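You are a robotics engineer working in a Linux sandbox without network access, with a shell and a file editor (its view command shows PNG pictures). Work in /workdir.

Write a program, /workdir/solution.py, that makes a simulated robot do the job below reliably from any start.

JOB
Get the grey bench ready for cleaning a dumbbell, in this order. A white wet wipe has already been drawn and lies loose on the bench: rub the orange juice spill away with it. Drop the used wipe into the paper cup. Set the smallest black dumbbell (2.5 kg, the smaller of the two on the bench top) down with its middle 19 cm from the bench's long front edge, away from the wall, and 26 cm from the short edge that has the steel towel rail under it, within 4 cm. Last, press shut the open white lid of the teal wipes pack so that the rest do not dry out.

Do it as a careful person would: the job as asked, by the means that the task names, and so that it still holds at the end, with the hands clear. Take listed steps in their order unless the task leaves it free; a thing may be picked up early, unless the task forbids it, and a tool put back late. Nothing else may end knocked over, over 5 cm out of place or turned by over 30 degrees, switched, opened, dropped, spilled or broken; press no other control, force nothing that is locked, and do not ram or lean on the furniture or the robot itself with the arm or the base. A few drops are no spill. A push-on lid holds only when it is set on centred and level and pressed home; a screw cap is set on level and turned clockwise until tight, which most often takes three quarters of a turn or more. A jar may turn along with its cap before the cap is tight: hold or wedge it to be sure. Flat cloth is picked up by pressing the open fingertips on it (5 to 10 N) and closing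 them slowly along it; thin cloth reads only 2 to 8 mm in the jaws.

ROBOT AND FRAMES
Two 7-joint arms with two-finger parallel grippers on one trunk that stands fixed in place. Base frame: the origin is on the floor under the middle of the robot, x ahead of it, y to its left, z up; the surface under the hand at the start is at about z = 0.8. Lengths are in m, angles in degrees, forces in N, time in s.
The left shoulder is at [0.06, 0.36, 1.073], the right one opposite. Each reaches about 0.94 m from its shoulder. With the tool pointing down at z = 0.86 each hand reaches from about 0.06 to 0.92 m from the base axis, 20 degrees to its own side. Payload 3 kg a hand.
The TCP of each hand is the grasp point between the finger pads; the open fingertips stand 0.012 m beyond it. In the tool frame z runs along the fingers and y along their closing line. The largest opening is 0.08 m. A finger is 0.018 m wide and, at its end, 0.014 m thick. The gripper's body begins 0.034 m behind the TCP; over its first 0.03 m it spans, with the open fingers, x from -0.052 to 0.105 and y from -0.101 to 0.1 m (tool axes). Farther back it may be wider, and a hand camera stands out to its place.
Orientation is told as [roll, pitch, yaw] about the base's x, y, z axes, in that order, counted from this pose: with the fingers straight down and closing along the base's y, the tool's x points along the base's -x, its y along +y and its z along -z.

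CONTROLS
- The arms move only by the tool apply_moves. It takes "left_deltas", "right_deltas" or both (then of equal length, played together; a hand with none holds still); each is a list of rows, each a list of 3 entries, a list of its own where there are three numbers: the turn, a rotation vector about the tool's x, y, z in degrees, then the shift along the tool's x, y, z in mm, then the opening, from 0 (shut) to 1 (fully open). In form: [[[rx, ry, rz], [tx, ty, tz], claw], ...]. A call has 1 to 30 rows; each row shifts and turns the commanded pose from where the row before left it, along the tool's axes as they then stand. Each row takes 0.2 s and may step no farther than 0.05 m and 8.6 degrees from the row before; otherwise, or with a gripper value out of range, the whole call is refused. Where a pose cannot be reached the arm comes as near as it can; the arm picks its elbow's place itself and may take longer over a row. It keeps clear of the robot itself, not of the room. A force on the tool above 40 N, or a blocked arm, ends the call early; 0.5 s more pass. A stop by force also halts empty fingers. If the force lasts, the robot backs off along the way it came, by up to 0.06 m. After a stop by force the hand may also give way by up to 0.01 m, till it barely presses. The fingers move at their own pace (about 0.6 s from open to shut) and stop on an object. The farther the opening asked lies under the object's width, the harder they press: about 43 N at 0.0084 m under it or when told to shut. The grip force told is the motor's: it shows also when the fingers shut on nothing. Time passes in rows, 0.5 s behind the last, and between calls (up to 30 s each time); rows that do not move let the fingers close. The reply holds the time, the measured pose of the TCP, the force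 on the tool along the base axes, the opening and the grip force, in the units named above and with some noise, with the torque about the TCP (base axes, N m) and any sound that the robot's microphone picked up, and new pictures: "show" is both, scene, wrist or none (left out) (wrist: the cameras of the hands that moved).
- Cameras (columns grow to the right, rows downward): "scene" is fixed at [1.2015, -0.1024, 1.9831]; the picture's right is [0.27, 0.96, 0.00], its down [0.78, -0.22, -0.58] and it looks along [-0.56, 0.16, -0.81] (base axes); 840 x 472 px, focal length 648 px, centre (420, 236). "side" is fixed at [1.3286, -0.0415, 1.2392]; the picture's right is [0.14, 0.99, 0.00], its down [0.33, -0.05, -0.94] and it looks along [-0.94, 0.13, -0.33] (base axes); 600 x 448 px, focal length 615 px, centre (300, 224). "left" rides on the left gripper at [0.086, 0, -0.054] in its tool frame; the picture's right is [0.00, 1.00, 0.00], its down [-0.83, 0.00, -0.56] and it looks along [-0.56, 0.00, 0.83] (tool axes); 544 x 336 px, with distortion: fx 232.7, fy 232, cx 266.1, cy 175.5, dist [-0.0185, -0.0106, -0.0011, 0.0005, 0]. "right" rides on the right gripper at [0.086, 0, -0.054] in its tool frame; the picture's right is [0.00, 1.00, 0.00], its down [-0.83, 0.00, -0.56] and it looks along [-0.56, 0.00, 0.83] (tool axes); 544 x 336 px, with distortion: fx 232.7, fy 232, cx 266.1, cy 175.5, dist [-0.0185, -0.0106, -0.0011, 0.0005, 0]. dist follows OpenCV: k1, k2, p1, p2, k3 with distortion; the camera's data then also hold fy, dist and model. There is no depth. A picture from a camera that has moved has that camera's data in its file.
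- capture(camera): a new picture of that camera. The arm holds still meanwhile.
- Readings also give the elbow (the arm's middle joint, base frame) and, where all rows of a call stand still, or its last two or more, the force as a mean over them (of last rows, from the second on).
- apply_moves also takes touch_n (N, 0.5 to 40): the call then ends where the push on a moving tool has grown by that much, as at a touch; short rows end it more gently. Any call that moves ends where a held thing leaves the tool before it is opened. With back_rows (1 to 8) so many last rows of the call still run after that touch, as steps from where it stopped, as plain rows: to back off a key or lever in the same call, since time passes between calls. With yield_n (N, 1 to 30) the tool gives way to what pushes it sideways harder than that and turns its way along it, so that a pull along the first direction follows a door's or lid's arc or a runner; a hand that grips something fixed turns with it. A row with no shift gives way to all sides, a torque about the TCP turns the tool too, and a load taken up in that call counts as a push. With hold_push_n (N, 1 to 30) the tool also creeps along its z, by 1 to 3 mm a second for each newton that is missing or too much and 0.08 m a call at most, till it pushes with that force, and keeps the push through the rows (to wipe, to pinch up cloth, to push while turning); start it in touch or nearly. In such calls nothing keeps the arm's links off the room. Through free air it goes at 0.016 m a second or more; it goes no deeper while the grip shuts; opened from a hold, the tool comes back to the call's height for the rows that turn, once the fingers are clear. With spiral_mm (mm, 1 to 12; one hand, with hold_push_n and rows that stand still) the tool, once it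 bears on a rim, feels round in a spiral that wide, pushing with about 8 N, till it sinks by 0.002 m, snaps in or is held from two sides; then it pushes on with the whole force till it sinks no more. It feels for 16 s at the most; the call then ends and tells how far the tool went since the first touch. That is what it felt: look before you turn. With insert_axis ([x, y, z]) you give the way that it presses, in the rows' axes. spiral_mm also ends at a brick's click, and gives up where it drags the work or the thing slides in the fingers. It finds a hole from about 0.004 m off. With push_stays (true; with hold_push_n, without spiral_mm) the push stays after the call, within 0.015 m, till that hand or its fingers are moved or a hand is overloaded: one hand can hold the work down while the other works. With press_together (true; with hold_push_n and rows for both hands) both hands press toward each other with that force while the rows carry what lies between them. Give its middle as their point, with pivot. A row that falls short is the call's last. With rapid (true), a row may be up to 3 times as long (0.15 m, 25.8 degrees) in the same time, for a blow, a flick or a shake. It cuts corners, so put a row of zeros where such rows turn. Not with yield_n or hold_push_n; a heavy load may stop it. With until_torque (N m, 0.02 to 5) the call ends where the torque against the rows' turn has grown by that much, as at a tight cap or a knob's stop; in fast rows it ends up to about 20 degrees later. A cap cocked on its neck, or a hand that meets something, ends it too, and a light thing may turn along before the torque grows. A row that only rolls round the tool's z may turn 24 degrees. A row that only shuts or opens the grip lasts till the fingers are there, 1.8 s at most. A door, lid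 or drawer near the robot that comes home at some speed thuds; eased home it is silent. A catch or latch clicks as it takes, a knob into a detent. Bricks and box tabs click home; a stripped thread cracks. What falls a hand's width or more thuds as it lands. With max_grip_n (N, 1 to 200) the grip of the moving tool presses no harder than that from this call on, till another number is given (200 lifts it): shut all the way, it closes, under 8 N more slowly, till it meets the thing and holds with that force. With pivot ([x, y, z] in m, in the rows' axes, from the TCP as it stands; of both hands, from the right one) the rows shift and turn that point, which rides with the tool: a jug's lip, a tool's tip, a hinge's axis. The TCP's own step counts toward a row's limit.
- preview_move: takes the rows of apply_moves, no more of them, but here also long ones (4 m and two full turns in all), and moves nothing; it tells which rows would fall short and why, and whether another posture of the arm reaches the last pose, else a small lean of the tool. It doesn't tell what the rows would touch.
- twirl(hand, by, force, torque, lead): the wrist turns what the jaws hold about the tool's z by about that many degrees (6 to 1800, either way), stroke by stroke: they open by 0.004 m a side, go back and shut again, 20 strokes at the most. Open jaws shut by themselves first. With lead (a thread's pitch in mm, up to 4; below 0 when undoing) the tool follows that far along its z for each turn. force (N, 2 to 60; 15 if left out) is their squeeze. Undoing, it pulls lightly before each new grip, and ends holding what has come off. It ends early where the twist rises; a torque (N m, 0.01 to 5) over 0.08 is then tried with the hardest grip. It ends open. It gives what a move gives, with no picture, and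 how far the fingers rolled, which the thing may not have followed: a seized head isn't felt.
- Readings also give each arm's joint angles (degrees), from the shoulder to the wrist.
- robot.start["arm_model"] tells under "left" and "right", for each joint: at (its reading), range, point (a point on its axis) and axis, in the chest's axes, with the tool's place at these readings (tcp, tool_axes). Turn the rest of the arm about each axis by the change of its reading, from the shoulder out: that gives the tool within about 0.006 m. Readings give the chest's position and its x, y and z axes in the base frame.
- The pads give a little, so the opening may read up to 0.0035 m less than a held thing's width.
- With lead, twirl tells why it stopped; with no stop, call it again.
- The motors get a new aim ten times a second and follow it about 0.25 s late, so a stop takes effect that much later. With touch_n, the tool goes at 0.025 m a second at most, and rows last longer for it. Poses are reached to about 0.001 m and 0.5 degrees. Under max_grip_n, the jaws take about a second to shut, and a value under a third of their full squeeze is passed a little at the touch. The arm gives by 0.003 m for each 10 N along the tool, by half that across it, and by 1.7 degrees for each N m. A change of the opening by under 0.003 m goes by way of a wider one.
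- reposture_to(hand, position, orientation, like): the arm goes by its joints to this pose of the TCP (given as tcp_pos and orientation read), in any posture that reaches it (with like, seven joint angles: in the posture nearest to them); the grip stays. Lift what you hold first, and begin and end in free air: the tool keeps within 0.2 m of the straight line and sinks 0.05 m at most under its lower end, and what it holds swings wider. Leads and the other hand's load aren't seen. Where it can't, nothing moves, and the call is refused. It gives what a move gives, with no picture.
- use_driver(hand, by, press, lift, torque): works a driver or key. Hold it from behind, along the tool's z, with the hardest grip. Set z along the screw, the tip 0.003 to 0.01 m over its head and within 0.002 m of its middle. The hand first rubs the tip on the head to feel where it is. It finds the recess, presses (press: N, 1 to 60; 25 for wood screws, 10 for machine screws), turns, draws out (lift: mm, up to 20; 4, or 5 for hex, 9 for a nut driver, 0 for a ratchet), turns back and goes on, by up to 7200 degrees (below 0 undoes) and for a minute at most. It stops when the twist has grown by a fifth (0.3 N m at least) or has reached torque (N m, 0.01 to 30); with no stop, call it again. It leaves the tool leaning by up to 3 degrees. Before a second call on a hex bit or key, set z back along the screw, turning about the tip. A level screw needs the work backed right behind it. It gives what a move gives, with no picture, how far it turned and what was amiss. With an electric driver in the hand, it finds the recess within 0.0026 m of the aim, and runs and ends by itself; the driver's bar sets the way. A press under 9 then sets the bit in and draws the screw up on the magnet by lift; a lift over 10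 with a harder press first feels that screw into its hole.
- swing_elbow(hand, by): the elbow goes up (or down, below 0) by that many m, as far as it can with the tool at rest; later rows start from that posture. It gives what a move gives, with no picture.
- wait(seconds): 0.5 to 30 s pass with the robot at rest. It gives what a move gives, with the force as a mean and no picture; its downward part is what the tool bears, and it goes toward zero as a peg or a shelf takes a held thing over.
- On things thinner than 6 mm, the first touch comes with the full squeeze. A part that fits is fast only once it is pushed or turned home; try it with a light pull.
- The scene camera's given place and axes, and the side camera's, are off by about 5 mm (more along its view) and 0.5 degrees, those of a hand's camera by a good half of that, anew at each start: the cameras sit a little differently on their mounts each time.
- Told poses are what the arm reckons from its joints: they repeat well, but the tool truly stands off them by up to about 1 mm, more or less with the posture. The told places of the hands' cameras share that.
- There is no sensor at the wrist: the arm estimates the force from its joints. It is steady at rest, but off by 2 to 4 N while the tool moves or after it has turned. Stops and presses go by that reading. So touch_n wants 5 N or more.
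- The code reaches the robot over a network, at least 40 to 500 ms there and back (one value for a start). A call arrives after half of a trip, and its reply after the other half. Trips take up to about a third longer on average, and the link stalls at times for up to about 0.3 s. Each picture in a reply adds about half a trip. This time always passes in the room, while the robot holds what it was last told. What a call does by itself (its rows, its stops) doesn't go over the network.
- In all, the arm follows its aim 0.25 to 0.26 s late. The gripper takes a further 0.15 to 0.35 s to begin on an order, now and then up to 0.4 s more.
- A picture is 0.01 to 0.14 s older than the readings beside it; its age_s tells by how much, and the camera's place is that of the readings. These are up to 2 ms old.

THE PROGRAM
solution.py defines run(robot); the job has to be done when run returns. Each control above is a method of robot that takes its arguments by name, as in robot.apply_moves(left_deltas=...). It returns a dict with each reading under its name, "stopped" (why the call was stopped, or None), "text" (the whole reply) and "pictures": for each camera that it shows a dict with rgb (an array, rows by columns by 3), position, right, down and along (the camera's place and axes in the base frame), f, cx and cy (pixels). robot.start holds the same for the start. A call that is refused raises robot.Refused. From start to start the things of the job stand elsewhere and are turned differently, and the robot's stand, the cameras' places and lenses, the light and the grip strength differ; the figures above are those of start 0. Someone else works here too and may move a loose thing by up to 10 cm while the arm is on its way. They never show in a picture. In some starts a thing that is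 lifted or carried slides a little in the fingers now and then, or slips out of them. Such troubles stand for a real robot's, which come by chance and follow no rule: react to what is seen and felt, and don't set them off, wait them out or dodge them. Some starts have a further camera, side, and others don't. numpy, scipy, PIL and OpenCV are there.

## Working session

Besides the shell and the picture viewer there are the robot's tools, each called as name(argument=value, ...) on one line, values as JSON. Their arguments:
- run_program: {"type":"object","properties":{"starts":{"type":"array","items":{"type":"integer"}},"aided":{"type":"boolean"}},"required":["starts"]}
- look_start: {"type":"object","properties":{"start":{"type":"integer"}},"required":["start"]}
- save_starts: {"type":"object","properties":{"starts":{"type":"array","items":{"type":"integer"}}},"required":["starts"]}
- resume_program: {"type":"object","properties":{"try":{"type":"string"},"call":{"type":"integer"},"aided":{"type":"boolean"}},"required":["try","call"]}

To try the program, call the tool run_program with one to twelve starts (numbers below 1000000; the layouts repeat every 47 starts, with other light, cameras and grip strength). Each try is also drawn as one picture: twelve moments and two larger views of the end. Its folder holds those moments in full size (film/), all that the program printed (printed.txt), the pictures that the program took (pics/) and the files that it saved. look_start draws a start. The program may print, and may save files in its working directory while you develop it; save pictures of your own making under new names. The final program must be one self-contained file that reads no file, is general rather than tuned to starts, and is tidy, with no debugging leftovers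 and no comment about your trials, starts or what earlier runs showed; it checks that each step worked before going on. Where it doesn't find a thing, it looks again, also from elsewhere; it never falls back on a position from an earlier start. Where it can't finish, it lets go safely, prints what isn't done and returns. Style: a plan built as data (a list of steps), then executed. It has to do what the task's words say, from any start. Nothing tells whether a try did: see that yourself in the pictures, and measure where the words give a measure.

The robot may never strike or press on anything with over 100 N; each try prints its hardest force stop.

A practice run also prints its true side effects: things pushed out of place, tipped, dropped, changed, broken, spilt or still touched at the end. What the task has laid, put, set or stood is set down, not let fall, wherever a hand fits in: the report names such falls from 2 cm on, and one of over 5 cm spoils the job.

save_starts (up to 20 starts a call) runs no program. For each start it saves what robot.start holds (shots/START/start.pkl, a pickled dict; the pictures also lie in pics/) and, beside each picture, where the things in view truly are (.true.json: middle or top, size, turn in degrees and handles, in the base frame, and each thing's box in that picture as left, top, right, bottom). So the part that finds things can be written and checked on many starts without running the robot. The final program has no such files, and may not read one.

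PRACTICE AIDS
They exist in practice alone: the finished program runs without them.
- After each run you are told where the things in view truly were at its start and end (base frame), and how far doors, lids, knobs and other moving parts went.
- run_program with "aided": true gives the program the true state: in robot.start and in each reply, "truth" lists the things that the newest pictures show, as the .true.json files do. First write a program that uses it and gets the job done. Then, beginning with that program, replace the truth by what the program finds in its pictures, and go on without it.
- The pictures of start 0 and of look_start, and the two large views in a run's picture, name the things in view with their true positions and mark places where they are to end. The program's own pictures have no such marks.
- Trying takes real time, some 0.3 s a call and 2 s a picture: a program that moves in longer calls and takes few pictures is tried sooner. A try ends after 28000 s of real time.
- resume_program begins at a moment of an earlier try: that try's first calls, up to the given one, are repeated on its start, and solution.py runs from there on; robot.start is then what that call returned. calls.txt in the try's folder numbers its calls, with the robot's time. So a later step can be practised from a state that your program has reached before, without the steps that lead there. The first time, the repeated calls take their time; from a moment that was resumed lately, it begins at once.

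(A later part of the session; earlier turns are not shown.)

```bash
cd /workdir && cat dev/parts/30_find*
```

```text
# Finding things. Each finder gives None where the views do not show its thing beyond doubt.

def find_bench(views):
    """Fits the front edge, the short edge on the robot's side and the dark strip along the wall."""
    step, pivot = 0.002, np.array([0.5, 0.0, BENCH_Z])

    def brightening(yaw, along, across):
        """For each line across this heading, how evenly the picture gets lighter over it, near it and farther off."""
        points = pivot + along[:, None, None] * heading(yaw) + across[None, :, None] * heading(yaw + 90)
        gains = []
        for view in views:
            light = view.at(view.light, points)
            both = []
            for width in (3, 15):
                smooth = cv2.filter2D(light, -1, np.r_[-np.ones(width), 0, np.ones(width)][:, None] / width)
                both.append(np.clip(smooth, -0.4, 0.4))
            gains.append(np.where(both[0] * both[1] > 0, np.sign(both[0]) * np.minimum(*np.abs(both)), 0 * both[0]))
        return known_mean(np.array(gains), (0, 2), least=len(across) // 2)

    def crest(profile, offsets):
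        best = int(np.argmax(profile))
        near = slice(max(best - 3, 0), best + 4)
        return np.average(offsets[near], weights=np.maximum(profile[near] - profile[best] / 2, 1e-9)), profile[best]

    def edges(yaw):
        ys, xs = np.arange(-0.4, 0.1, step), np.arange(-0.35, 0.1, step)
        front, front_score = crest(brightening(yaw + 90, ys, -np.arange(-0.1, 0.35, 0.006)), ys)
        short, short_score = crest(brightening(yaw, xs, front + np.arange(0.01, 0.5, 0.006)), xs)
        return short, front, short_score, front_score

    yaw = max(np.arange(-12.0, 12.1, 1.5), key=lambda turn: sum(edges(turn)[2:]))
    yaw = max(yaw + np.arange(-0.75, 0.8, 0.25), key=lambda turn: sum(edges(turn)[2:]))
    short, front, short_score, front_score = edges(yaw)
    ys = front + np.arange(0.5, 1.0, step)
    back, back_score = crest(-brightening(yaw + 90, ys, -short - np.arange(0.02, 0.5, 0.006)), ys)
    DEBUG["bench"] = short_score, front_score, back_score
    if min(short_score, front_score, back_score) < 0.08:
        return None
    return Bench(pivot + short * heading(yaw) + front * heading(yaw + 90), yaw, back - front)


def dumbbell_outline(views, dumbbell, reach):
    """How well the outlines of the two discs lie on edges that are dark within, from 0 to 1."""
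    turns = np.radians(np.arange(0, 360, 7.5))[:, None]
    ring = np.cos(turns) * heading(dumbbell.yaw + 90) + np.sin(turns) * UP
    half = (dumbbell.OUTER - dumbbell.INNER) / 2
    profile = [(-half, -0.003), (0.003 - half, 0), (half - 0.003, 0), (half, -0.003)]
    shape = np.vstack([ring * (dumbbell.RADIUS + bevel) + along * heading(dumbbell.yaw) for along, bevel in profile])
    gains = []
    for view, disc in itertools.product(views, dumbbell.discs()):
        hull = cv2.convexHull(np.clip(view.pixels(disc + shape), -3000, 3000).astype(np.float32))[:, 0]
        hull = np.vstack([hull, hull[:1]])
        run = np.r_[0, np.cumsum(np.linalg.norm(np.diff(hull, axis=0), axis=1))]
        marks = np.linspace(0, run[-1], 48, endpoint=False)
        outline = np.stack([np.interp(marks, run, hull[:, i]) for i in (0, 1)], -1)
        out = (np.roll(outline, -1, 0) - np.roll(outline, 1, 0))[:, ::-1] * [1, -1]
        out /= np.maximum(np.linalg.norm(out, axis=1, keepdims=True), 1e-9)
        size = max(reach * view.focal[0] / np.linalg.norm(disc - view.place), 1.5)
        light = view.at_pixels(view.light, outline + size * np.array([-1, -0.6, -0.2, 0.2, 0.6, 1])[:, None, None] * out)
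        shade = np.exp(np.minimum(light, 0))
        gains.append(np.clip(shade[3:].mean(0) - shade[:3].mean(0), -0.1, 0.6) * (light[0] < -0.6))
    return known_mean(np.array(gains), least=70) / 0.6


def find_dumbbell(views, bench, area=WORK_AREA):
    """Looks for two black discs of the small dumbbell's size with a bright handle between them."""
    step, yaws = 0.008, np.arange(0, 180, 6.0)
    grid = plane(*area, BENCH_Z + Dumbbell.RADIUS, step)
    disc = np.mean([seen(views, "dark", grid + lift * UP) for lift in (-0.04, -0.028, 0.028, 0.038, 0.048)], 0)
    disc *= bench.inset(grid) > -0.01
    bright = 1 - seen(views, "dark", grid + 0.01 * UP)

    def shifted(image, yaw, by):
        return ndimage.shift(image, -by * heading(yaw)[:2] / step, order=1)

    spread = (Dumbbell.INNER + Dumbbell.OUTER) / 2
    scores = np.array([shifted(disc, yaw, spread) * shifted(disc, yaw, -spread)
                       * np.mean([shifted(bright, yaw, by) for by in (-0.03, 0, 0.03)], 0) for yaw in yaws])

    def built(numbers):
        return Dumbbell(np.array([numbers[0], numbers[1], grid[0, 0, 2]]), numbers[2])

    def roughly(numbers):
        return dumbbell_outline(views, built(numbers), 0.012)

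    guesses = [[*grid[i, j, :2], yaws[turn]] for turn, i, j in peaks(scores, 80, 3) if scores[turn, i, j] > 0.15]
    if not guesses:
        return None
    fits = [climb(roughly, guess, np.array([0.006, 0.006, 5])) for guess in sorted(guesses, key=roughly)[-3:]]
    numbers, score = climb(lambda numbers: dumbbell_outline(views, built(numbers), 0.003),
                           max(fits, key=lambda fit: fit[1])[0], np.array([0.002, 0.002, 1.5]))
    DEBUG["dumbbell"] = score, scores.max()
    return built(numbers) if score > 0.2 else None


def find_rim(views, bench, area, height, radius, contrast, width, least):
    """Looks for a thin light ring at this height over the bench. Gives how much of it shows, and its middle."""
    step, margin = 0.002, radius + 0.01
    grid = plane(*[(low - margin, high + margin) for low, high in area], BENCH_Z + height, step)
    outs = heading(np.arange(0, 360, 7.5))[:, 1::-1] / step
    totals, count = np.zeros((len(views), *grid.shape[:2])), 0
    for view, total in zip(views, totals):
        light = view.at(cv2.GaussianBlur(view.light, (0, 0), 0.5), grid)
        for out in outs:
            inner, on, outer = (cv2.warpAffine(light, np.c_[np.eye(2), -by * out], light.shape[::-1],
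                                               borderValue=np.nan) for by in (radius - width, radius, radius + width))
            gain = np.clip((on - (inner + outer) / 2) / contrast, -1, 1) * (np.abs(inner - outer) < 25 * contrast)
            total += np.nan_to_num(gain)
            count = count + np.isfinite(gain)
    scores = ndimage.maximum_filter(totals, (1, 5, 5)).sum(0) / np.maximum(count, least * len(outs))
    scores *= bench.inset(grid) > 0.02
    best = np.unravel_index(np.argmax(scores), scores.shape)
    sharp = totals.sum(0) * (np.linalg.norm(grid - grid[best], axis=-1) < 0.012)
    weights = np.maximum(sharp - 0.6 * sharp.max(), 0) + 1e-12
    DEBUG["rim"] = scores[best], (scores * (np.linalg.norm(grid - grid[best], axis=-1) > 0.03)).max()
    return scores[best], np.average(grid.reshape(-1, 3), 0, weights.ravel())


def find_cup(views, bench, area=WORK_AREA):
    """Looks for the white rim of the paper cup."""
    score, top = find_rim(views, bench, area, CUP_HEIGHT, CUP_RADIUS - 0.0015, contrast=0.06, width=0.004,
                          least=0.6 if len(views) == 1 else 1.4)
    return Upright(top, CUP_RADIUS) if score > (0.75 if len(views) == 1 else 0.68) else None


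def cup_holds_wipe(view, cup):
    """The bottom of an empty cup is smooth and of one colour; a wipe on it shows creases and stains."""
    grid = plane(*around(cup.middle, 0.03), BENCH_Z + 0.012, 0.001)
    at_rim = view.place + (grid - view.place) * (view.place - cup.middle)[2] / (view.place - grid[0, 0])[2]
    light, blue = view.at(cv2.GaussianBlur(view.light, (0, 0), 0.7), grid), view.at(view.blue, grid)
    bottom = ((np.linalg.norm((grid - cup.middle)[..., :2], axis=-1) < 0.024) & np.isfinite(light)
              & (np.linalg.norm(at_rim - cup.middle, axis=-1) < cup.radius - 0.008))
    if bottom.sum() < 300:
        return False
    creases = cv2.morphologyEx(np.nan_to_num(light, nan=np.nanmean(light)), cv2.MORPH_GRADIENT, round_brush(2))
    DEBUG["held"] = np.percentile(creases[bottom], 85), np.ptp(np.percentile(blue[bottom], [5, 95]))
    return np.percentile(creases[bottom], 85) / 0.2 + np.ptp(np.percentile(blue[bottom], [5, 95])) / 0.08 > 1.8


def find_jug(views, bench):
    """Looks along the wall for the faint rim of the clear jug."""
    wall = bench.place(0.2, bench.width)[1]
    area = WORK_AREA[0], (wall - 0.1, wall - JUG_RADIUS)
    score, top = max((find_rim([view], bench, area, JUG_HEIGHT, JUG_RADIUS - 0.001, contrast=0.01, width=0.003, least=1)
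                      for view in views), key=lambda fit: fit[0])
    DEBUG["jug"] = score
    return Upright(top, JUG_RADIUS) if score > 0.35 else None


def find_bottles(views, bench):
    """Looks for columns of red, green or blue that begin at the bench's top."""
    step = 0.006
    grid = plane(*WORK_AREA, BENCH_Z, step)
    column = np.mean([seen(views, "gaudy", grid + height * UP) for height in np.linspace(0.005, 0.17, 12)], 0)
    column -= 0.7 * seen(views, "gaudy", grid - 0.05 * UP)
    column = cv2.GaussianBlur(column * (bench.inset(grid) > 0), (0, 0), 0.018 / step)
    bottles = []
    DEBUG["bottles"] = []
    while column.max() > 0.5:
        DEBUG["bottles"].append(column.max())
        foot = grid[np.unravel_index(np.argmax(column), column.shape)]
        bottles.append(Upright(foot + BOTTLE_HEIGHT * UP, BOTTLE_RADIUS))
        column[np.linalg.norm(grid - foot, axis=-1) < 0.06] = 0
    return bottles


def edge_steps(views, feature, points, outward, reach):
    """By how much the feature is stronger just inside these points of an outline than just outside."""
    offsets = reach * np.array([0.3, 0.65, 1])[:, None, None] * outward
    return np.array([(view.at(getattr(view, feature), points - offsets)
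                      - view.at(getattr(view, feature), points + offsets)).mean(0) for view in views])


def pack_outline(views, pack, reach):
    """How well the pack's sides and ends, and the ends of its white frame, lie on the border of the teal."""
    along, back = heading(pack.yaw - 90), heading(pack.yaw)
    spread, seam = np.linspace(-1, 1, 8), -pack.HEIGHT / 2
    edges = []
    for sign in (-1, 1):
        edges.append((pack.point(sign * pack.FRAME_HALF_LENGTH, 0.025 * spread), -sign * along))
        edges.append((pack.point(sign * pack.HALF_LENGTH, 0.04 * spread, seam), sign * along))
        edges += [(pack.point(end * 0.085 + 0.02 * spread, sign * pack.HALF_WIDTH, seam), sign * back) for end in (-1, 1)]
    points, outward = np.vstack([edge[0] for edge in edges]), np.repeat([edge[1] for edge in edges], len(spread), 0)
    return known_mean(edge_steps(views, "teal", points, outward, reach), least=50)


def lid_outline(views, pack):
    """How well the three free edges of the lid lie on edges in the pictures."""
    along, spread = heading(pack.yaw - 90), np.linspace(0, 1, 10)
    out = pack.on_lid(0, 1, pack.lid_angle) - pack.on_lid(0, 0, 0)
    sides = [pack.on_lid(sign * pack.FRAME_HALF_LENGTH, 0.015 + 0.045 * spread, pack.lid_angle) for sign in (-1, 1)]
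    ends = [pack.on_lid(sign * (0.017 + 0.03 * spread), pack.LID, pack.lid_angle) for sign in (-1, 1)]
    points, outward = np.vstack(sides + ends), np.repeat([-along, along, out, out], len(spread), 0)
    steps = {feature: edge_steps(views, feature, points, outward, 0.007) for feature in ("light", "blue", "teal")}
    change = np.abs(steps["light"]) / 0.25 + np.abs(steps["blue"]) / 0.1
    return known_mean(np.minimum(change, 1) * (steps["teal"] < 0.3), least=25)


def shows_label(views, pack):
    """The coloured label on the lid's outside lies over the white frame only when the lid is down."""
    points = pack.point(*corners(np.linspace(-0.04, 0.04, 41), np.linspace(-0.024, 0.024, 25)).T, 0.004)
    DEBUG["label"] = np.ptp(np.percentile(seen(views, "blue", points), [2, 98]))
    return np.ptp(np.percentile(seen(views, "blue", points), [2, 98])) > 0.5


def find_pack(views, bench, area=WORK_AREA):
    """Looks for a teal rectangle of the pack's size with a white middle, then for the lid on either long side."""
    step, yaws = 0.006, np.arange(0, 180, 7.5)
    grid = plane(*area, BENCH_Z + 0.65 * Pack.HEIGHT, step)
    teal = seen(views, "teal", grid).astype(np.float32)
    offsets = plane(*around((0, 0), 26.5 * step), 0, step) + [step / 2, step / 2, 0]
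    scores = []
    for yaw in yaws:
        along, back = np.abs(offsets @ heading(yaw - 90)), np.abs(offsets @ heading(yaw))
        ends = (along > Pack.FRAME_HALF_LENGTH) & (along < Pack.HALF_LENGTH) & (back < Pack.HALF_WIDTH)
        rest = (along < Pack.HALF_LENGTH + 0.02) & (back < Pack.HALF_WIDTH + 0.02) & ~ends
        scores.append(cv2.filter2D(teal, -1, ends / ends.sum() - rest / rest.sum(), borderType=cv2.BORDER_CONSTANT))
    turn, i, j = np.unravel_index(np.argmax(scores), np.shape(scores))

    def built(numbers, lid_angle=0):
        return Pack(np.array([numbers[0], numbers[1], BENCH_Z + Pack.HEIGHT]), numbers[2], lid_angle)

    numbers = [*grid[i, j, :2], yaws[turn]]
    for reach in (0.015, 0.007):
        numbers, score = climb(lambda trial: pack_outline(views, built(trial), reach), numbers,
                               np.array([0.003, 0.003, 2]))
    standing = max((built(numbers + [0, 0, flip], angle) for flip in (0, 180) for angle in range(100, 135, 5)),
                   key=lambda pack: lid_outline(views, pack))
    DEBUG["pack"] = score, lid_outline(views, standing)
    if score < 0.25:
        return None
    return built(numbers) if shows_label(views, standing) or lid_outline(views, standing) < 0.6 else standing


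def workable(grid, bench):
    """Where on this grid the bench's top lies open to the left hand."""
    return (bench.inset(grid) > 0.012) & (np.linalg.norm((grid - SHOULDERS["left"])[..., :2], axis=-1) < 0.92)


def strongest_patch(grid, evidence):
    """The points that show something, as far as they lie about the densest of them."""
    densest = np.unravel_index(np.argmax(cv2.GaussianBlur(evidence, (0, 0), 0.02 / PATCH_STEP)), evidence.shape)
    return ((evidence > 0.4) & (np.linalg.norm(grid - grid[densest], axis=-1) < 0.08)).astype(np.uint8)


def find_juice(views, bench, area=WORK_AREA):
    """Looks for orange that lies flat on the bench."""
    grid = plane(*area, BENCH_Z, PATCH_STEP)
    wet = strongest_patch(grid, seen(views, "orange", grid, min(len(views), 3)) * workable(grid, bench))
    DEBUG["juice"] = wet.sum() * 0.04
    return Patch(grid[wet > 0]) if wet.sum() > 2 else None


def find_drops(view, spill):
    """Looks from near by for all that is left of the spill: spots, however small, that are yellower than the bench."""
    grid = plane(*around(spill.middle, 0.055), BENCH_Z, 0.001)
    blue = view.at(view.blue, grid)
    wet = np.nanmedian(blue) - blue > 0.11
    DEBUG["drops"] = wet.sum(), np.nanmax(np.nanmedian(blue) - blue), np.isfinite(blue).mean()
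    return Patch(grid[wet]) if wet.sum() > 2 else None


def find_wipe(views, bench, area=WORK_AREA):
    """Looks for a heap of sharp creases, white or stained, away from all that is black or of another colour."""
    grid = plane(*area, BENCH_Z + 0.012, PATCH_STEP)
    creases = []
    for view in views:
        light = view.at(view.light, grid)
        known = cv2.erode(np.isfinite(light).astype(np.uint8), round_brush(1))
        edges = cv2.morphologyEx(np.nan_to_num(light), cv2.MORPH_GRADIENT, round_brush(1))
        black = cv2.erode((view.at(view.light, grid) < -1.2).astype(np.uint8), round_brush(4))
        foreign = cv2.erode((view.at(view.foreign, grid) > 0.5).astype(np.uint8), round_brush(1))
        clear = cv2.dilate(black | foreign, round_brush(10)) == 0
        creases.append(np.where(known, ramp(edges, 0.12, 0.26) * clear, np.nan))
    heap = strongest_patch(grid, known_mean(np.array(creases), 0, min(len(views), 2)) * workable(grid, bench))
    heap = ndimage.binary_fill_holes(cv2.morphologyEx(heap, cv2.MORPH_CLOSE, round_brush(6)))
    labels, _ = ndimage.label(cv2.morphologyEx(heap.astype(np.uint8), cv2.MORPH_OPEN, round_brush(2)))
    sizes = np.bincount(labels.ravel(), minlength=2)[1:] * PATCH_STEP ** 2
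    DEBUG["wipe"] = sizes.max() * 1e4
    DEBUG["heap"] = known_mean(np.array(creases), 0, min(len(views), 2)) * workable(grid, bench), labels == sizes.argmax() + 1
    return Patch(grid[labels == sizes.argmax() + 1]) if sizes.max() > 0.001 else None
```

```bash
cd /workdir && cat dev/parts/40_hand* dev/parts/50_job*
```

```text
# The hands.

ROOM, TIGHT = 0.03, 0.003  # the gap to other things that a hand would like, and the least that it takes
BEARING = 12  # a load over this is more than the error of its reading
YAWS = np.arange(-250, 251, 10.0)
PARKED = {"left": pose([0.58, 0.31, 1.2]), "right": pose([0.45, -0.38, 1.15])}
IN_THE_OPEN = {"left": pose([0.62, 0.12, 1.18]), "right": pose([0.62, -0.12, 1.18])}
PLAIN_POSTURE = [23, 10, 0, 90, 0, 80, 23]  # about that of either arm there
WAD = np.vstack([corners([0.052, -0.052], [-0.009, 0.009], [-0.015, 0.018]),
                 corners([0.02, -0.02], [-0.025, 0.025], [-0.02, 0.025])])  # a pinched wipe, in the tool's frame


class Setback(Exception):
    """Something went otherwise than meant. The step is taken up again from a fresh look."""


def hand_points(claw):
    """Points on the skin of a hand, in the tool's frame."""
    gap = claw * FULL_OPENING / 2
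    fingers = [corners([-0.009, 0.009], [-gap - thick, -gap, gap, gap + thick], [z])
               for z, thick in ((FINGERTIP, 0.014), (-0.011, 0.02))]
    body = corners([-0.03, 0.03], np.linspace(-0.104, 0.104, 11), [-0.034, -0.07, -0.105])
    ends = corners([0], [-0.104, 0.104], [-0.034, -0.07, -0.105])
    box = corners([-0.052], [-0.018, 0.018], [-0.045, -0.082])
    camera = [corners([x], [-0.021, 0.021], [z])
              for x, z in ((0.055, -0.07), (0.075, -0.06), (0.093, -0.048), (0.113, -0.066), (0.1, -0.09))]
    wrist = [0.06 * heading(np.arange(0, 360, 30.0)) + z * UP for z in (-0.14, -0.18, -0.22)]
    return np.vstack([*fingers, body, ends, box, *camera, *wrist])


def wrist_frame(side, poses):
    """Where the wrist lies from the shoulder, and the axis about which it bends, pointing to the arm's left."""
    back = -tool_axes(poses)[..., 2]
    hub = poses[..., :3] + WRIST_BACK * back - SHOULDERS[side]
    axis = unit(np.cross(back, hub))
    return hub + WRIST_INWARD * np.cross(back, axis), axis


def arm_points(side, poses):
    """Points on the skin of the elbow and of the forearm's bulging end, with the elbow as high as it goes."""
    wrist, axis = wrist_frame(side, poses)
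    stretch = np.linalg.norm(wrist, axis=-1, keepdims=True)
    along = (UPPER_ARM ** 2 - FOREARM ** 2 + stretch ** 2) / (2 * stretch)
    left = unit(np.cross(UP, wrist))
    elbow = along * unit(wrist) + np.sqrt(np.maximum(UPPER_ARM ** 2 - along ** 2, 0)) * np.cross(unit(wrist), left)
    ahead = np.cross(left, UP)
    points = [elbow + 0.115 * left + 0.05 * sign * ahead for sign in (-1, 1)]
    points += [wrist + 0.13 * axis + 0.03 * sign * ahead for sign in (-1, 1)]
    points += [wrist + aside * axis - 0.06 * UP for aside in (-0.04, 0.03, 0.1)]
    return SHOULDERS[side] + np.stack(points, -2)


def gaps(poses, points, things, side=None):
    """How near these points of the tool, and the arm on this side, come to each of the things in these poses."""
    poses = np.array(poses)
    swept = poses[:, None, :3] + points @ tool_axes(poses).transpose(0, 2, 1)
    if side:
        swept = np.concatenate([swept, arm_points(side, poses)], 1)
    return np.array([ROOM] + [thing.distance(swept).min() for thing in things])


def strain(side, poses):
    """How awkward the poses are for the arm's length and the wrist's range of turn; from 1 on they are out of reach."""
    wrist, _ = wrist_frame(side, poses)
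    turn = (poses[..., 3] - np.degrees(np.arctan2(wrist[..., 1], wrist[..., 0]))) * (1 if side == "left" else -1)
    return np.maximum.reduce([ramp(turn, -105, -198), ramp(turn, 70, 108), np.linalg.norm(wrist, axis=-1) > 0.71])


class Hand:
    """One arm. It keeps track of the commanded pose, from which apply_moves counts its rows."""

    def __init__(self, robot, side, readings):
        self.robot, self.side = robot, side
        self.readings = readings  # the latest of both arms
        self.aim = read_pose(readings, side, 0)
        self.claw = min(self.width / FULL_OPENING, 1.0)
        self.sounds = ""
        self.grey = None

    @property
    def width(self):
        return self.readings[self.side + "_width"]

    @property
    def load(self):
        return -self.readings[self.side + "_contact_force"][2]

    @property
    def holds(self):
        return self.claw == 0 and self.width > 0.0012

    @property
    def is_twisted(self):
        """A wide turn of the wrist leaves the upper arm twisted, and the elbow out to one side."""
        return abs(self.readings[self.side + "_joint angles"][2]) > 28

    def _take(self, reply):
        self.readings.update(reply)
        self.sounds += str(reply.get("heard", ""))
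        reached = read_pose(reply, self.side, self.aim[3])
        miss = reached - self.aim
        give = 0.003 + 0.0004 * self.load * (self.load > BEARING)
        if reply["stopped"] or np.linalg.norm(miss[:3]) > give or np.linalg.norm(miss[3:]) > 2:
            self.aim = reached

    def move(self, poses, **options):
        """Goes through up to 30 poses, one to a row. Tells whether a touch that was asked for ended the move."""
        reply = self.robot.apply_moves(**{self.side + "_deltas": rows_through(self.aim, poses, self.claw)}, **options)
        self.aim = np.array(poses[-1])
        self._take(reply)
        if reply["stopped"] and "as much as was asked" not in reply["stopped"]:
            raise Setback(f"the {self.side} arm {reply['stopped'].splitlines()[0]}")
        return bool(reply["stopped"])

    def go(self, target, step=0.04, **options):
        """Goes in a straight line."""
        for _ in range(4):
            if self.move(between(self.aim, target, step)[:30], **options):
                return True
            if np.linalg.norm(self.aim[:3] - target[:3]) < 0.005 and np.linalg.norm(self.aim[3:] - target[3:]) < 3:
                return False
        raise Setback(f"the {self.side} arm falls short of its aim")

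    def feel(self, target, slack, force=6):
        """Goes slowly toward the target until it touches something within this slack of it. Tells whether it did."""
        for _ in range(3):
            touched = self.go(target, 0.005, touch_n=force)
            if not touched or np.linalg.norm(self.aim[:3] - target[:3]) < slack:
                return touched
        raise Setback(f"the {self.side} hand met something on its way")

    def grip(self, claw, **options):
        self.claw = claw
        self.move([self.aim], **options)

    def pause(self, seconds):
        self._take(self.robot.wait(seconds=seconds))

    def travel(self, target, things, step=0.04):
        """Goes straight to the target where the way is free, and else over what stands in it."""
        points = np.vstack([hand_points(max(self.claw, self.width / FULL_OPENING))] + [WAD + 0.02 * UP] * self.holds)
        wanted = gaps([self.aim, target], points, things).clip(max=ROOM) - 0.003
        routes = [[target]] + [[raised(end, z - end[2]) for end in (self.aim, target)] + [target]
                               for z in np.arange(max(self.aim[2], target[2]), 1.25, 0.03)]

        def is_free(route):
            return np.all(gaps(through([self.aim, *route], 0.02), points, things) >= wanted)

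        for stop in next(filter(is_free, routes), routes[-1]):
            if np.abs(stop - self.aim).max() > 0.001:
                self.go(stop, step)

    def untwist(self, things):
        self.travel(IN_THE_OPEN[self.side], things)
        self._take(self.robot.reposture_to(hand=self.side, position=self.aim[:3].tolist(), orientation=[0, 0, 0],
                                           like=PLAIN_POSTURE))

    def can_go(self, way):
        poses = between(self.aim, way[0], 0.2, 30) + list(way[1:])
        rows = rows_through(self.aim, poses[:30], self.claw)
        return "fall short" not in self.robot.preview_move(**{self.side + "_deltas": rows})["text"]

    def choose(self, options, points, things, yaw=None):
        """Of these pairs of a way (a list of poses) and its cost, the way that is roomy, upright and within reach."""
        ways = np.array([way for way, _ in options])
        turns = np.abs(ways[:, 0, 3] - (self.aim[3] if yaw is None else yaw))
        strains = strain(self.side, ways).max(1)
        costs = (np.array([cost for _, cost in options]) + (np.linalg.norm(ways[:, 0, 4:], axis=1) / 55) ** 2
                 + turns / 2000 + 0.04 * (turns > 3) + 0.3 * strains)
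        queue = sorted((costs[i], i, False) for i in np.flatnonzero(strains < 1))
        refusals = 0
        while queue and refusals < 25:
            cost, index, weighed = heapq.heappop(queue)
            if not weighed:
                room = gaps(ways[index], points, things, self.side)
                if room.min() > TIGHT:
                    heapq.heappush(queue, (cost + np.sum(ramp(room, ROOM, 0) ** 2), index, True))
            elif self.can_go(ways[index]):
                return ways[index]
            else:
                refusals += 1
        raise Setback(f"the {self.side} hand finds no free way to its work")

    def look(self):
        view = View({**self.readings, **self.robot.capture(camera=self.side)}, self.side, self.grey)
        self.grey = view.grey
        if self.holds:
            view.hide(self.aim[:3] + WAD @ tool_axes(self.aim).T)
        return view


# The job: what is known of the bench, and how it is kept up to date.

SURVEYS = [
    {"right": [pose([0.62, -0.1, 1.14], 30), eye_at([0.4, -0.12, 1.22], 0, 28)],
     "left": [pose([0.6, 0.3, 1.17]), eye_at([0.42, 0.3, 1.26], 0, 24)]},
    {"right": [eye_at([0.62, -0.02, 1.24], 20, 20), eye_at([0.36, -0.02, 1.2], 0, 15)],
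     "left": [eye_at([0.62, 0.26, 1.26], -20, 18), eye_at([0.38, 0.22, 1.24], 0, 15)]},
    {"right": [eye_at([0.5, -0.2, 1.15], 45, 5), eye_at([0.48, -0.02, 1.3], 0, 25)],
     "left": [eye_at([0.5, 0.36, 1.22], -50, 8), eye_at([0.48, 0.24, 1.3], 0, 25)]},
]
SOLID_FINDERS = {"cup": find_cup, "pack": find_pack, "dumbbell": find_dumbbell}
FLAT_FINDERS = {"juice": find_juice, "wipe": find_wipe}


class Job:
    def __init__(self, robot):
        readings = dict(robot.start)
        self.left, self.right = Hand(robot, "left", readings), Hand(robot, "right", readings)
        self.bench = None
        self.things = {}
        self.bystanders = []
        self.wipe_is_used = False

    def obstacles(self, but=None):
        solids = [thing for name, thing in self.things.items() if name in SOLID_FINDERS and name != but]
        return solids + self.bystanders + [self.bench] * (self.bench is not None)

    def get_ready(self, hand, point):
        """Takes the other hand out of the way, and untwists this arm if it has far to go."""
        other = self.right if hand is self.left else self.left
        if apart(other.aim, PARKED[other.side]) > 0.01:
            if other.is_twisted:
                other.untwist(self.obstacles())
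            other.travel(PARKED[other.side], self.obstacles())
        if hand.is_twisted and apart(hand.aim, point) > 0.16:
            hand.untwist(self.obstacles())

    def travel(self, hand, target):
        self.get_ready(hand, target)
        hand.travel(target, self.obstacles())

    def unhidden(self, views, name):
        """The views without the things that could be taken for this one."""
        rivals = [thing for thing in self.obstacles() if thing is not self.bench]
        if name == "wipe" and not self.wipe_is_used and "juice" in self.things:
            rivals.append(self.things["juice"])
        return [view.without(rivals) for view in views]

    def find(self, name, views, area):
        if name in SOLID_FINDERS:
            return SOLID_FINDERS[name](views, self.bench, area)
        return FLAT_FINDERS[name](self.unhidden(views, name), self.bench, area)

    def spot(self, name, views, area=WORK_AREA):
        """Looks for a thing in these views, and notes where it is. Tells whether it was found."""
        found = self.find(name, views, area)
        if name == "pack" and found and not found.lid_angle and name in self.things:
            found.yaw += 180 * np.round((self.things[name].yaw - found.yaw) / 180)
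        if found:
            self.things[name] = found
        return found is not None

    def notice_moves(self, view):
        """Notes the new place of any thing that this view plainly shows to have been moved."""
        for name in SOLID_FINDERS:
            known = self.things[name]
            found = view.shows(known) and self.find(name, [view], around(known.middle, 0.24))
            if found and view.shows(found) and 0.025 < apart(found.middle, known.middle) < 0.13:
                self.spot(name, [view], around(known.middle, 0.24))

    def survey(self, needed):
        """Looks over the bench with both hands, from new places each time, until the needed things are found.

        Gives those that were not.
        """
        unseen = [*SOLID_FINDERS, *(name for name in FLAT_FINDERS if name in needed)]
        for viewpoints in SURVEYS:
            views = []
            for hand in (self.right, self.left):
                hand.claw = hand.claw if hand.holds else NEARLY_SHUT
                for viewpoint in viewpoints[hand.side]:
                    self.travel(hand, viewpoint)
                    views.append(hand.look())
            self.bench = self.bench or find_bench(views)
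            if not self.bench:
                continue
            unseen = [name for name in unseen if name in FLAT_FINDERS or not self.spot(name, views)]
            if not self.bystanders:
                self.bystanders = find_bottles(views, self.bench)
                self.bystanders += filter(None, [find_jug(self.unhidden(views, "jug"), self.bench)])
            if all(name in self.things for name in SOLID_FINDERS):
                unseen = [name for name in unseen if name in SOLID_FINDERS or not self.spot(name, views)]
            if not set(unseen) & set(needed):
                break
        return [name for name in unseen if name in needed]

    def look_down(self, hand, point, yaw=None, slant=60):
        """Takes a picture of a point from above, clear of the fingers and of what they hold."""
        self.get_ready(hand, point)
        off_centre, height = (24 if hand.holds else 15), 0.26
        options = []
        for turn, pitch in corners(YAWS, [-20, -10, 0, 10, 18]):
            sight = CAMERA_TILT - off_centre - pitch
            eye = point + height * (UP - np.tan(np.radians(sight)) * heading(turn))
            options.append(([eye_at(eye, turn, pitch)], (sight / slant) ** 2))
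        hand.travel(hand.choose(options, hand_points(hand.claw), self.obstacles(), yaw)[0], self.obstacles())
        view = hand.look()
        self.notice_moves(view)
        return view

    def home_in(self, hand, name, plan):
        """Comes down toward a thing, looking on the way, as it may have been moved. Gives the way to go on by.

        plan(yaw) gives a way for the thing as last seen, best at this turn; the way begins close over the thing.
        """
        self.get_ready(hand, self.things[name].middle)
        way, seen_before = plan(None), None
        for _ in range(4):
            view = self.look_down(hand, self.things[name].middle, way[0][3])
            if not self.spot(name, [view], around(self.things[name].middle, 0.22)):
                raise Setback(f"the {name} is no longer where it was")
            from_above = self.things[name].middle
            way = plan(way[0][3])
            hand.travel(way[0], self.obstacles())
            if seen_before is not None and apart(seen_before, from_above) < 0.01:
                return way
            from_close_by = self.find(name, [hand.look()], around(from_above, 0.22))
            if from_close_by and apart(from_close_by.middle, from_above) < 0.02:
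                return way
            seen_before = from_above
        raise Setback(f"the {name} does not stay in one place")
```

```bash
cd /workdir && cat dev/parts/60_steps* dev/parts/70_plan* dev/tail.py dev/build.sh
```

```text
# The steps. Each returns once it has seen that its part holds, and raises Setback otherwise.

def look_over_bench(job):
    missing = job.survey([*SOLID_FINDERS, *FLAT_FINDERS])
    if missing:
        raise Setback(f"the {missing[0] if job.bench else 'bench'} is nowhere to be seen")


def take_wipe(job):
    """Pinches the wipe up with the left hand, unless that holds it already."""
    hand = job.left
    if hand.holds:
        return

    def plan(yaw):
        wipe, options = job.things["wipe"], []
        for turn in YAWS:
            length = np.ptp(wipe.span(turn))
            for pitch in (-20, -10, 0, 10, 20, 30):
                grasp = pitched([*wipe.middle[:2], BENCH_Z + FINGERTIP], turn, pitch)
                options.append(([backed(grasp, 0.075), backed(grasp, 0.035), grasp], 4 * length))
        return hand.choose(options, hand_points(1), job.obstacles(), yaw)

    hand.claw = 1.0
    _, low, grasp = job.home_in(hand, "wipe", plan)
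    hand.go(low, 0.015)
    hand.feel(backed(grasp, -0.012), slack=0.026)
    hand.go(backed(hand.aim, 0.003))
    hand.grip(0.0)
    hand.go(backed(grasp, 0.06), 0.015)
    if not hand.holds:
        raise Setback("the fingers missed the wipe")


def plan_strokes(job, juice):
    """Strokes across the juice, along the fingers' closing line, so that the pinched wipe lies broadside on."""
    options = []
    for turn in YAWS:
        ahead, aside = heading(turn), heading(turn + 90)
        lane = min(np.ptp(juice.span(turn)) / 4, 0.014)
        for pitch, shift, run_out in corners([-15, 0, 15, 28], [-0.024, -0.012, 0, 0.012, 0.024], [0.03, 0.012]):
            middle = juice.middle + (juice.span(turn).mean() + shift) * ahead + FINGERTIP * UP
            ends = juice.span(turn + 90) + [-run_out, run_out]
            loop = [pitched(middle + side * lane * ahead + along * aside, turn, pitch)
                    for side in (1, -1) for along in np.linspace(*ends[::side], 3)]
            options.append(([raised(loop[0], 0.05), *loop], (shift / 0.03) ** 2 + 0.2 * (run_out < 0.02)))
    return job.left.choose(options, hand_points(0), job.obstacles())


def rub_juice_away(job):
    """Rubs wherever juice shows, until none does."""
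    hand, spill = job.left, job.things["juice"]
    for rubs in itertools.count():
        take_wipe(job)
        view, = job.unhidden([job.look_down(hand, spill.middle, slant=40)], "juice")
        if not hand.holds:
            raise Setback("the wipe has slipped out")
        if not view.shows(spill):
            raise Setback("the spill is hidden")
        juice = find_drops(view, spill)
        if job.wipe_is_used and (not juice or rubs >= 4 and len(juice.points) < 30):
            return
        if rubs == 5:
            raise Setback("some juice is left")
        hover, *loop = plan_strokes(job, juice or spill)
        hand.travel(hover, job.obstacles())
        hand.feel(raised(loop[0], -0.012), slack=0.03)
        job.wipe_is_used = True
        for lap in (loop + loop[:1], loop[:1] + loop[::-1]):
            lap = [raised(stop, hand.aim[2] - stop[2]) for stop in lap]
            hand.move(through([hand.aim, *lap[1:]], 0.016)[:30], hold_push_n=5)
        hand.go(raised(hand.aim, 0.05), 0.015)


def drop_wipe_into_cup(job):
    hand = job.left

    def plan(yaw):
        rim, options = job.things["cup"].middle, []
        leans = [(0, 0)] + [lean * heading(toward)[:2] for lean, toward in corners([10, 20, 30, 40], range(0, 360, 45))]
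        for turn, lean, share in itertools.product(YAWS, leans, (1, 0.4)):
            depth = 0.022 * share * (1 - np.hypot(*lean) / 40)
            way = [pose(rim + height * UP, turn, lean) for height in (0.07, 0.03, -depth)]
            options.append((way, 0.6 * (1 - share)))
        return hand.choose(options, hand_points(0.3), job.obstacles(but="cup"), yaw)

    def is_inside():
        view = job.look_down(hand, job.things["cup"].middle, slant=25)
        job.spot("cup", [view], around(job.things["cup"].middle, 0.12))
        return cup_holds_wipe(view, job.things["cup"])

    if not hand.holds and is_inside():
        return
    take_wipe(job)
    hover, _, inside = job.home_in(hand, "cup", plan)
    hand.feel(inside, slack=0.025)
    hand.grip(0.33)
    hand.pause(1.0)
    hand.go(hover, 0.01)
    if not is_inside():
        raise Setback("the wipe is not seen in the cup")


def set_down(hand):
    """Lowers the dumbbell, if it still hangs in the hand, until the bench bears it. Lets go without setting it rolling."""
    if hand.load > BEARING:
        hand.go(raised(hand.aim, BENCH_Z + Dumbbell.RADIUS - 0.012 - hand.aim[2]), 0.003, touch_n=15)
        for _ in range(8):
            if hand.load < 6:
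                break
            hand.move([raised(hand.aim, -0.0015)])
    hand.grip(0.54)
    hand.pause(1.0)
    hand.grip(0.75)
    hand.go(raised(hand.aim, 0.075), 0.015)


def place_dumbbell(job, from_front_edge, from_rail_edge, within):
    hand, pitch, lift = job.right, 9, 0.014
    goal = job.bench.place(from_rail_edge, from_front_edge) + Dumbbell.RADIUS * UP
    carried = Dumbbell(np.zeros(3), 0).solids()[0] * 0.9

    def plan(yaw):
        dumbbell, options = job.things["dumbbell"], []
        for flip, turn, detour in corners([-360, -180, 0, 180], range(-90, 91, 15), [0, -0.05, 0.05]):
            grasp = pitched(dumbbell.middle, dumbbell.yaw + flip, pitch)
            end = pitched(goal + lift * UP, grasp[3] + turn, pitch)
            halfway = pitched((grasp + end)[:3] / 2 + detour * heading(job.bench.yaw + 90), grasp[3] + turn / 2, pitch)
            halfway[2] = end[2]
            carry = [*np.linspace(raised(grasp, lift), halfway, 3), *np.linspace(halfway, end, 3)[1:]]
            options.append(([raised(grasp, 0.075), grasp, *carry], abs(turn) / 400 + 4 * abs(detour)))
        return hand.choose(options, np.vstack([hand_points(0.75), carried]), job.obstacles(but="dumbbell"), yaw)

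    def is_placed():
        view = job.look_down(hand, job.things["dumbbell"].middle)
        if not job.spot("dumbbell", [view], around(job.things["dumbbell"].middle, 0.22)):
            raise Setback("the dumbbell is no longer where it was")
        return apart(job.things["dumbbell"].middle, goal) < within / 2

    hand.claw = 0.75
    if apart(job.things["dumbbell"].middle, goal) < within and is_placed():
        return
    _, grasp, *carry = job.home_in(hand, "dumbbell", plan)
    if hand.feel(grasp, slack=0.005, force=8):
        hand.go(raised(hand.aim, 0.002))
    hand.grip(0.0)
    if abs(hand.width - 2 * Dumbbell.HANDLE) > 0.008:
        raise Setback("the fingers missed the dumbbell's handle")
    for stop, step in zip(carry[::2], (0.004, 0.01, 0.01)):
        hand.go(stop, step)
        if not hand.holds:
            raise Setback("the dumbbell has slipped out")
    job.things["dumbbell"] = Dumbbell(goal, carry[-1][3])
    set_down(hand)
    if not is_placed():
        raise Setback("the dumbbell lies off its place")


def shut_lid(job):
    hand, radius = job.left, 0.056

    def arc(pack, turn, along, lean, angles):
        """The fingertips' leading edge follows the back of the lid about the hinge."""
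        crosswise = np.radians(turn - pack.yaw)
        edge = 0.009 * abs(np.cos(crosswise)) + (0.014 + NEARLY_SHUT * FULL_OPENING / 2) * abs(np.sin(crosswise))
        tips = pack.on_lid(along, radius, np.array(angles)) + edge * heading(pack.yaw)
        return [backed(pose(tip, turn, lean), FINGERTIP) for tip in tips]

    def plan(yaw):
        pack, options = job.things["pack"], []
        leans = [(0, 0)] + [12 * heading(pack.yaw + toward)[:2] for toward in (90, 180, 270)]
        for turn, along, lean in itertools.product(YAWS, (0, -0.02, 0.02), leans):
            first, *rest = arc(pack, turn, along, lean, range(125, 10, -10))
            behind = first + [*0.027 * heading(pack.yaw), 0, 0, 0] - [0, 0, 0.005, 0, 0, 0]
            over = raised(rest[-1], 0.1)
            way = [over, raised(behind, over[2] - behind[2]), behind, first, *rest, raised(rest[-1], -0.014)]
            options.append((way, 10 * abs(along) + 0.3 * np.sin(np.radians(turn - pack.yaw)) ** 2))
        return hand.choose(options, hand_points(NEARLY_SHUT), job.obstacles(but="pack"), yaw)

    hand.claw = NEARLY_SHUT
    over, high, behind, *sweep, shut = job.home_in(hand, "pack", plan)
    hand.go(high, 0.03)
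    hand.feel(behind, slack=0.004)
    hand.sounds = ""
    hand.move(between(hand.aim, sweep[0], 0.01) + sweep[1:])
    for force in (6, 10, 16):
        hand.go(raised(shut, -0.015), 0.003, touch_n=force)
        if "click" in hand.sounds:
            break
    pressed_home = "click" in hand.sounds or hand.aim[2] < shut[2] + 0.008
    hand.go(over, 0.02)
    view = job.look_down(hand, job.things["pack"].middle)
    job.spot("pack", [view], around(job.things["pack"].middle, 0.22))
    if not shows_label([view], job.things["pack"]):
        raise Setback("the lid is not seen to be down")
    if not pressed_home:
        raise Setback("the lid has not latched")


def clear_hands(job):
    for hand in (job.left, job.right):
        hand.travel(PARKED[hand.side], job.obstacles())


def back_off(job):
    """Sets a held dumbbell down and takes both hands up out of the work. A held wipe is kept."""
    for hand in (job.right, job.left):
        if hand.aim[2] > BENCH_Z + 0.19:
            continue
        if hand is job.right and hand.claw == 0:
            set_down(hand)
        hand.go(raised(hand.aim, 0.05), 0.015)


def let_go(job):
    """Leaves nothing in the hands, and takes them away from the bench."""
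    back_off(job)
    if job.left.holds:
        resting = pose([*job.things["wipe"].middle[:2], BENCH_Z + FINGERTIP + 0.01], 0)
        job.travel(job.left, raised(resting, 0.06))
        job.left.feel(resting, slack=0.06)
        job.left.grip(0.6)
        back_off(job)
    clear_hands(job)


# The plan.

@dataclass
class Step:
    task: str
    action: object
    needs: tuple = ()  # what to look for anew after a setback
    tries: int = 6


PLACE_DUMBBELL = functools.partial(place_dumbbell, from_front_edge=0.19, from_rail_edge=0.26, within=0.04)
PLAN = [
    Step("look over the bench", look_over_bench, tries=2),
    Step("rub the juice away", rub_juice_away, ("wipe",)),
    Step("drop the wipe into the cup", drop_wipe_into_cup, ("wipe", "cup")),
    Step("set the small dumbbell in its place", PLACE_DUMBBELL, ("dumbbell",), tries=10),
    Step("press the lid shut", shut_lid, ("pack",)),
    Step("see that the dumbbell has stayed in its place", PLACE_DUMBBELL, ("dumbbell",)),
    Step("take the hands away", clear_hands),
]


def carry_out(job, step, mishaps):
    """Tries a step until it holds, with a fresh look over the bench after each setback."""
    for attempt in range(step.tries):
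        try:
            if attempt:
                back_off(job)
            if attempt and step.needs:
                job.survey([name for name in step.needs if name != "wipe" or not job.left.holds])
            step.action(job)
            return True
        except mishaps as mishap:
            print(f"While trying to {step.task}: {mishap}.")
    return False


def run(robot):
    job, mishaps = Job(robot), (Setback, robot.Refused)
    for number, step in enumerate(PLAN):
        if not carry_out(job, step, mishaps):
            try:
                let_go(job)
            except mishaps as mishap:
                print(f"While letting go: {mishap}.")
            print("Not done:", "; ".join(undone.task for undone in PLAN[number:]))
            return
        print("Done:", step.task)


# ---- dev harness ----
import pickle, time, sys
_run = run
LOG = []
def _f(x): return np.array2string(np.array(x, float), precision=3, suppress_small=True, max_line_width=300, separator=' ')
class _Spy:
    def __init__(s, robot):
        s.r = robot; s.start = robot.start; s.Refused = robot.Refused; s.n = 0; s.T = {}; s.last = {}
        s.see(robot.start)
    def see(s, r):
        s.last.update(r)
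        for t in r.get('truth', []): s.T[t['name']] = t
    def __getattr__(s, name):
        def call(**k):
            s.n += 1
            try: r = getattr(s.r, name)(**k)
            except s.Refused as e:
                OUT.write(f'{s.n} {name} REFUSED {e}\n'); raise
            s.see(r)
            if name == 'preview_move':
                if 'every row' not in r['text']: OUT.write(f'{s.n} preview {r["text"][:170]}\n')
                return r
            side = k.get('camera') or ('left' if 'left_deltas' in k else 'right' if 'right_deltas' in k else None)
            if name == 'capture':
                q = {a: b for a, b in s.last.items() if a not in ('text', 'pictures')}
                q['pictures'] = {c: {**{a: b for a, b in p.items() if a != 'rgb'}, 'png': cv2.imencode('.png', p['rgb'])[1]} for c, p in r['pictures'].items()}
                LOG.append((s.n, q)); OUT.write(f'{s.n} capture {side}\n')
            elif name == 'reposture_to':
                OUT.write(f"{s.n} t={r['time']} reposture {k['hand']} {r[k['hand'] + '_tcp_pos']} {r[k['hand'] + '_joint angles']} w={r[k['hand'] + '_width']} {r['stopped']}\n")
            elif side:
                rows = k[side + '_deltas']
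                OUT.write(f"{s.n} t={r['time']} {side} n={len(rows)} c={rows[0][2]} { {a: b for a, b in k.items() if 'deltas' not in a} or ''} {_f(read_pose(r, side, 0))} F={r[side + '_contact_force']} w={r[side + '_width']} ey={r[side + '_elbow'][1]:.3f} J={np.round(r[side + '_joint angles']).astype(int).tolist()} {r.get('heard', '')} {(r['stopped'] or '')[:110]!r}\n")
            OUT.flush()
            return r
        return call
def _wrap_spot():
    find = Job.find
    names = {'cup': 'paper cup', 'pack': 'wipes pack', 'dumbbell': 'short two and a half kilo dumbbell', 'wipe': 'drawn wet wipe'}
    def spy(job, name, views, area):
        th = find(job, name, views, area); t = job.left.robot.T.get(names.get(name))
        if sys._getframe(1).f_code.co_name == 'notice_moves' and (not th or apart(th.middle, job.things[name].middle) < 0.025): return th
        extra = (f' yaw={th.yaw:.1f}' if hasattr(th, 'yaw') else '') + (f' lid={th.lid_angle}' if hasattr(th, 'lid_angle') else '')
        OUT.write(f"   {sys._getframe(1).f_code.co_name} {name} {_f(th.middle[:2]) if th else None}{extra} score={_f(DEBUG.get('rim' if name == 'cup' else name, 0))}" + (f" err={_f((th.middle - t['centre'])[:2])}" if th and t else '') + '\n')
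        return th
    Job.find = spy
    for fname, key in (('find_drops', 'drops'), ('cup_holds_wipe', 'held')):
        def wrap(f=globals()[fname], key=key):
            def g(*a):
                r = f(*a); OUT.write(f"   {key} {_f(r.middle[:2]) if isinstance(r, Patch) else r} {_f(DEBUG.get(key, 0))}\n"); return r
            return g
        globals()[fname] = wrap()
    choose = Hand.choose
    def spy2(hand, options, points, things, yaw=None):
        t = time.process_time(); way = choose(hand, options, points, things, yaw)
        OUT.write(f"   choose {len(options)} -> {_f(way[0])} gap={gaps(way, points, things, hand.side)[1:].min():.3f} cpu={time.process_time() - t:.1f}\n")
        return way
    Hand.choose = spy2
def run(robot):
    global OUT, print
    OUT = open('trace.txt', 'w'); _print = print
    def print(*a):
        _print(*a); OUT.write('>>> ' + ' '.join(map(str, a)) + '\n')
    _wrap_spot()
    try: _run(_Spy(robot))
    finally:
        OUT.close(); pickle.dump(LOG, open('log.pkl', 'wb'))
#!/bin/sh
# dev build (with trace harness) or final build
cd /workdir
if [ "$1" = final ]; then cat dev/parts/[0-7]*.py | grep -v 'DEBUG\[' > solution.py
else (cat dev/parts/[0-7]*.py; echo 'DEBUG = {}'; cat dev/tail.py) > solution.py; fi
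python3 -c "import ast;ast.parse(open('solution.py').read())" && wc -l solution.py
```

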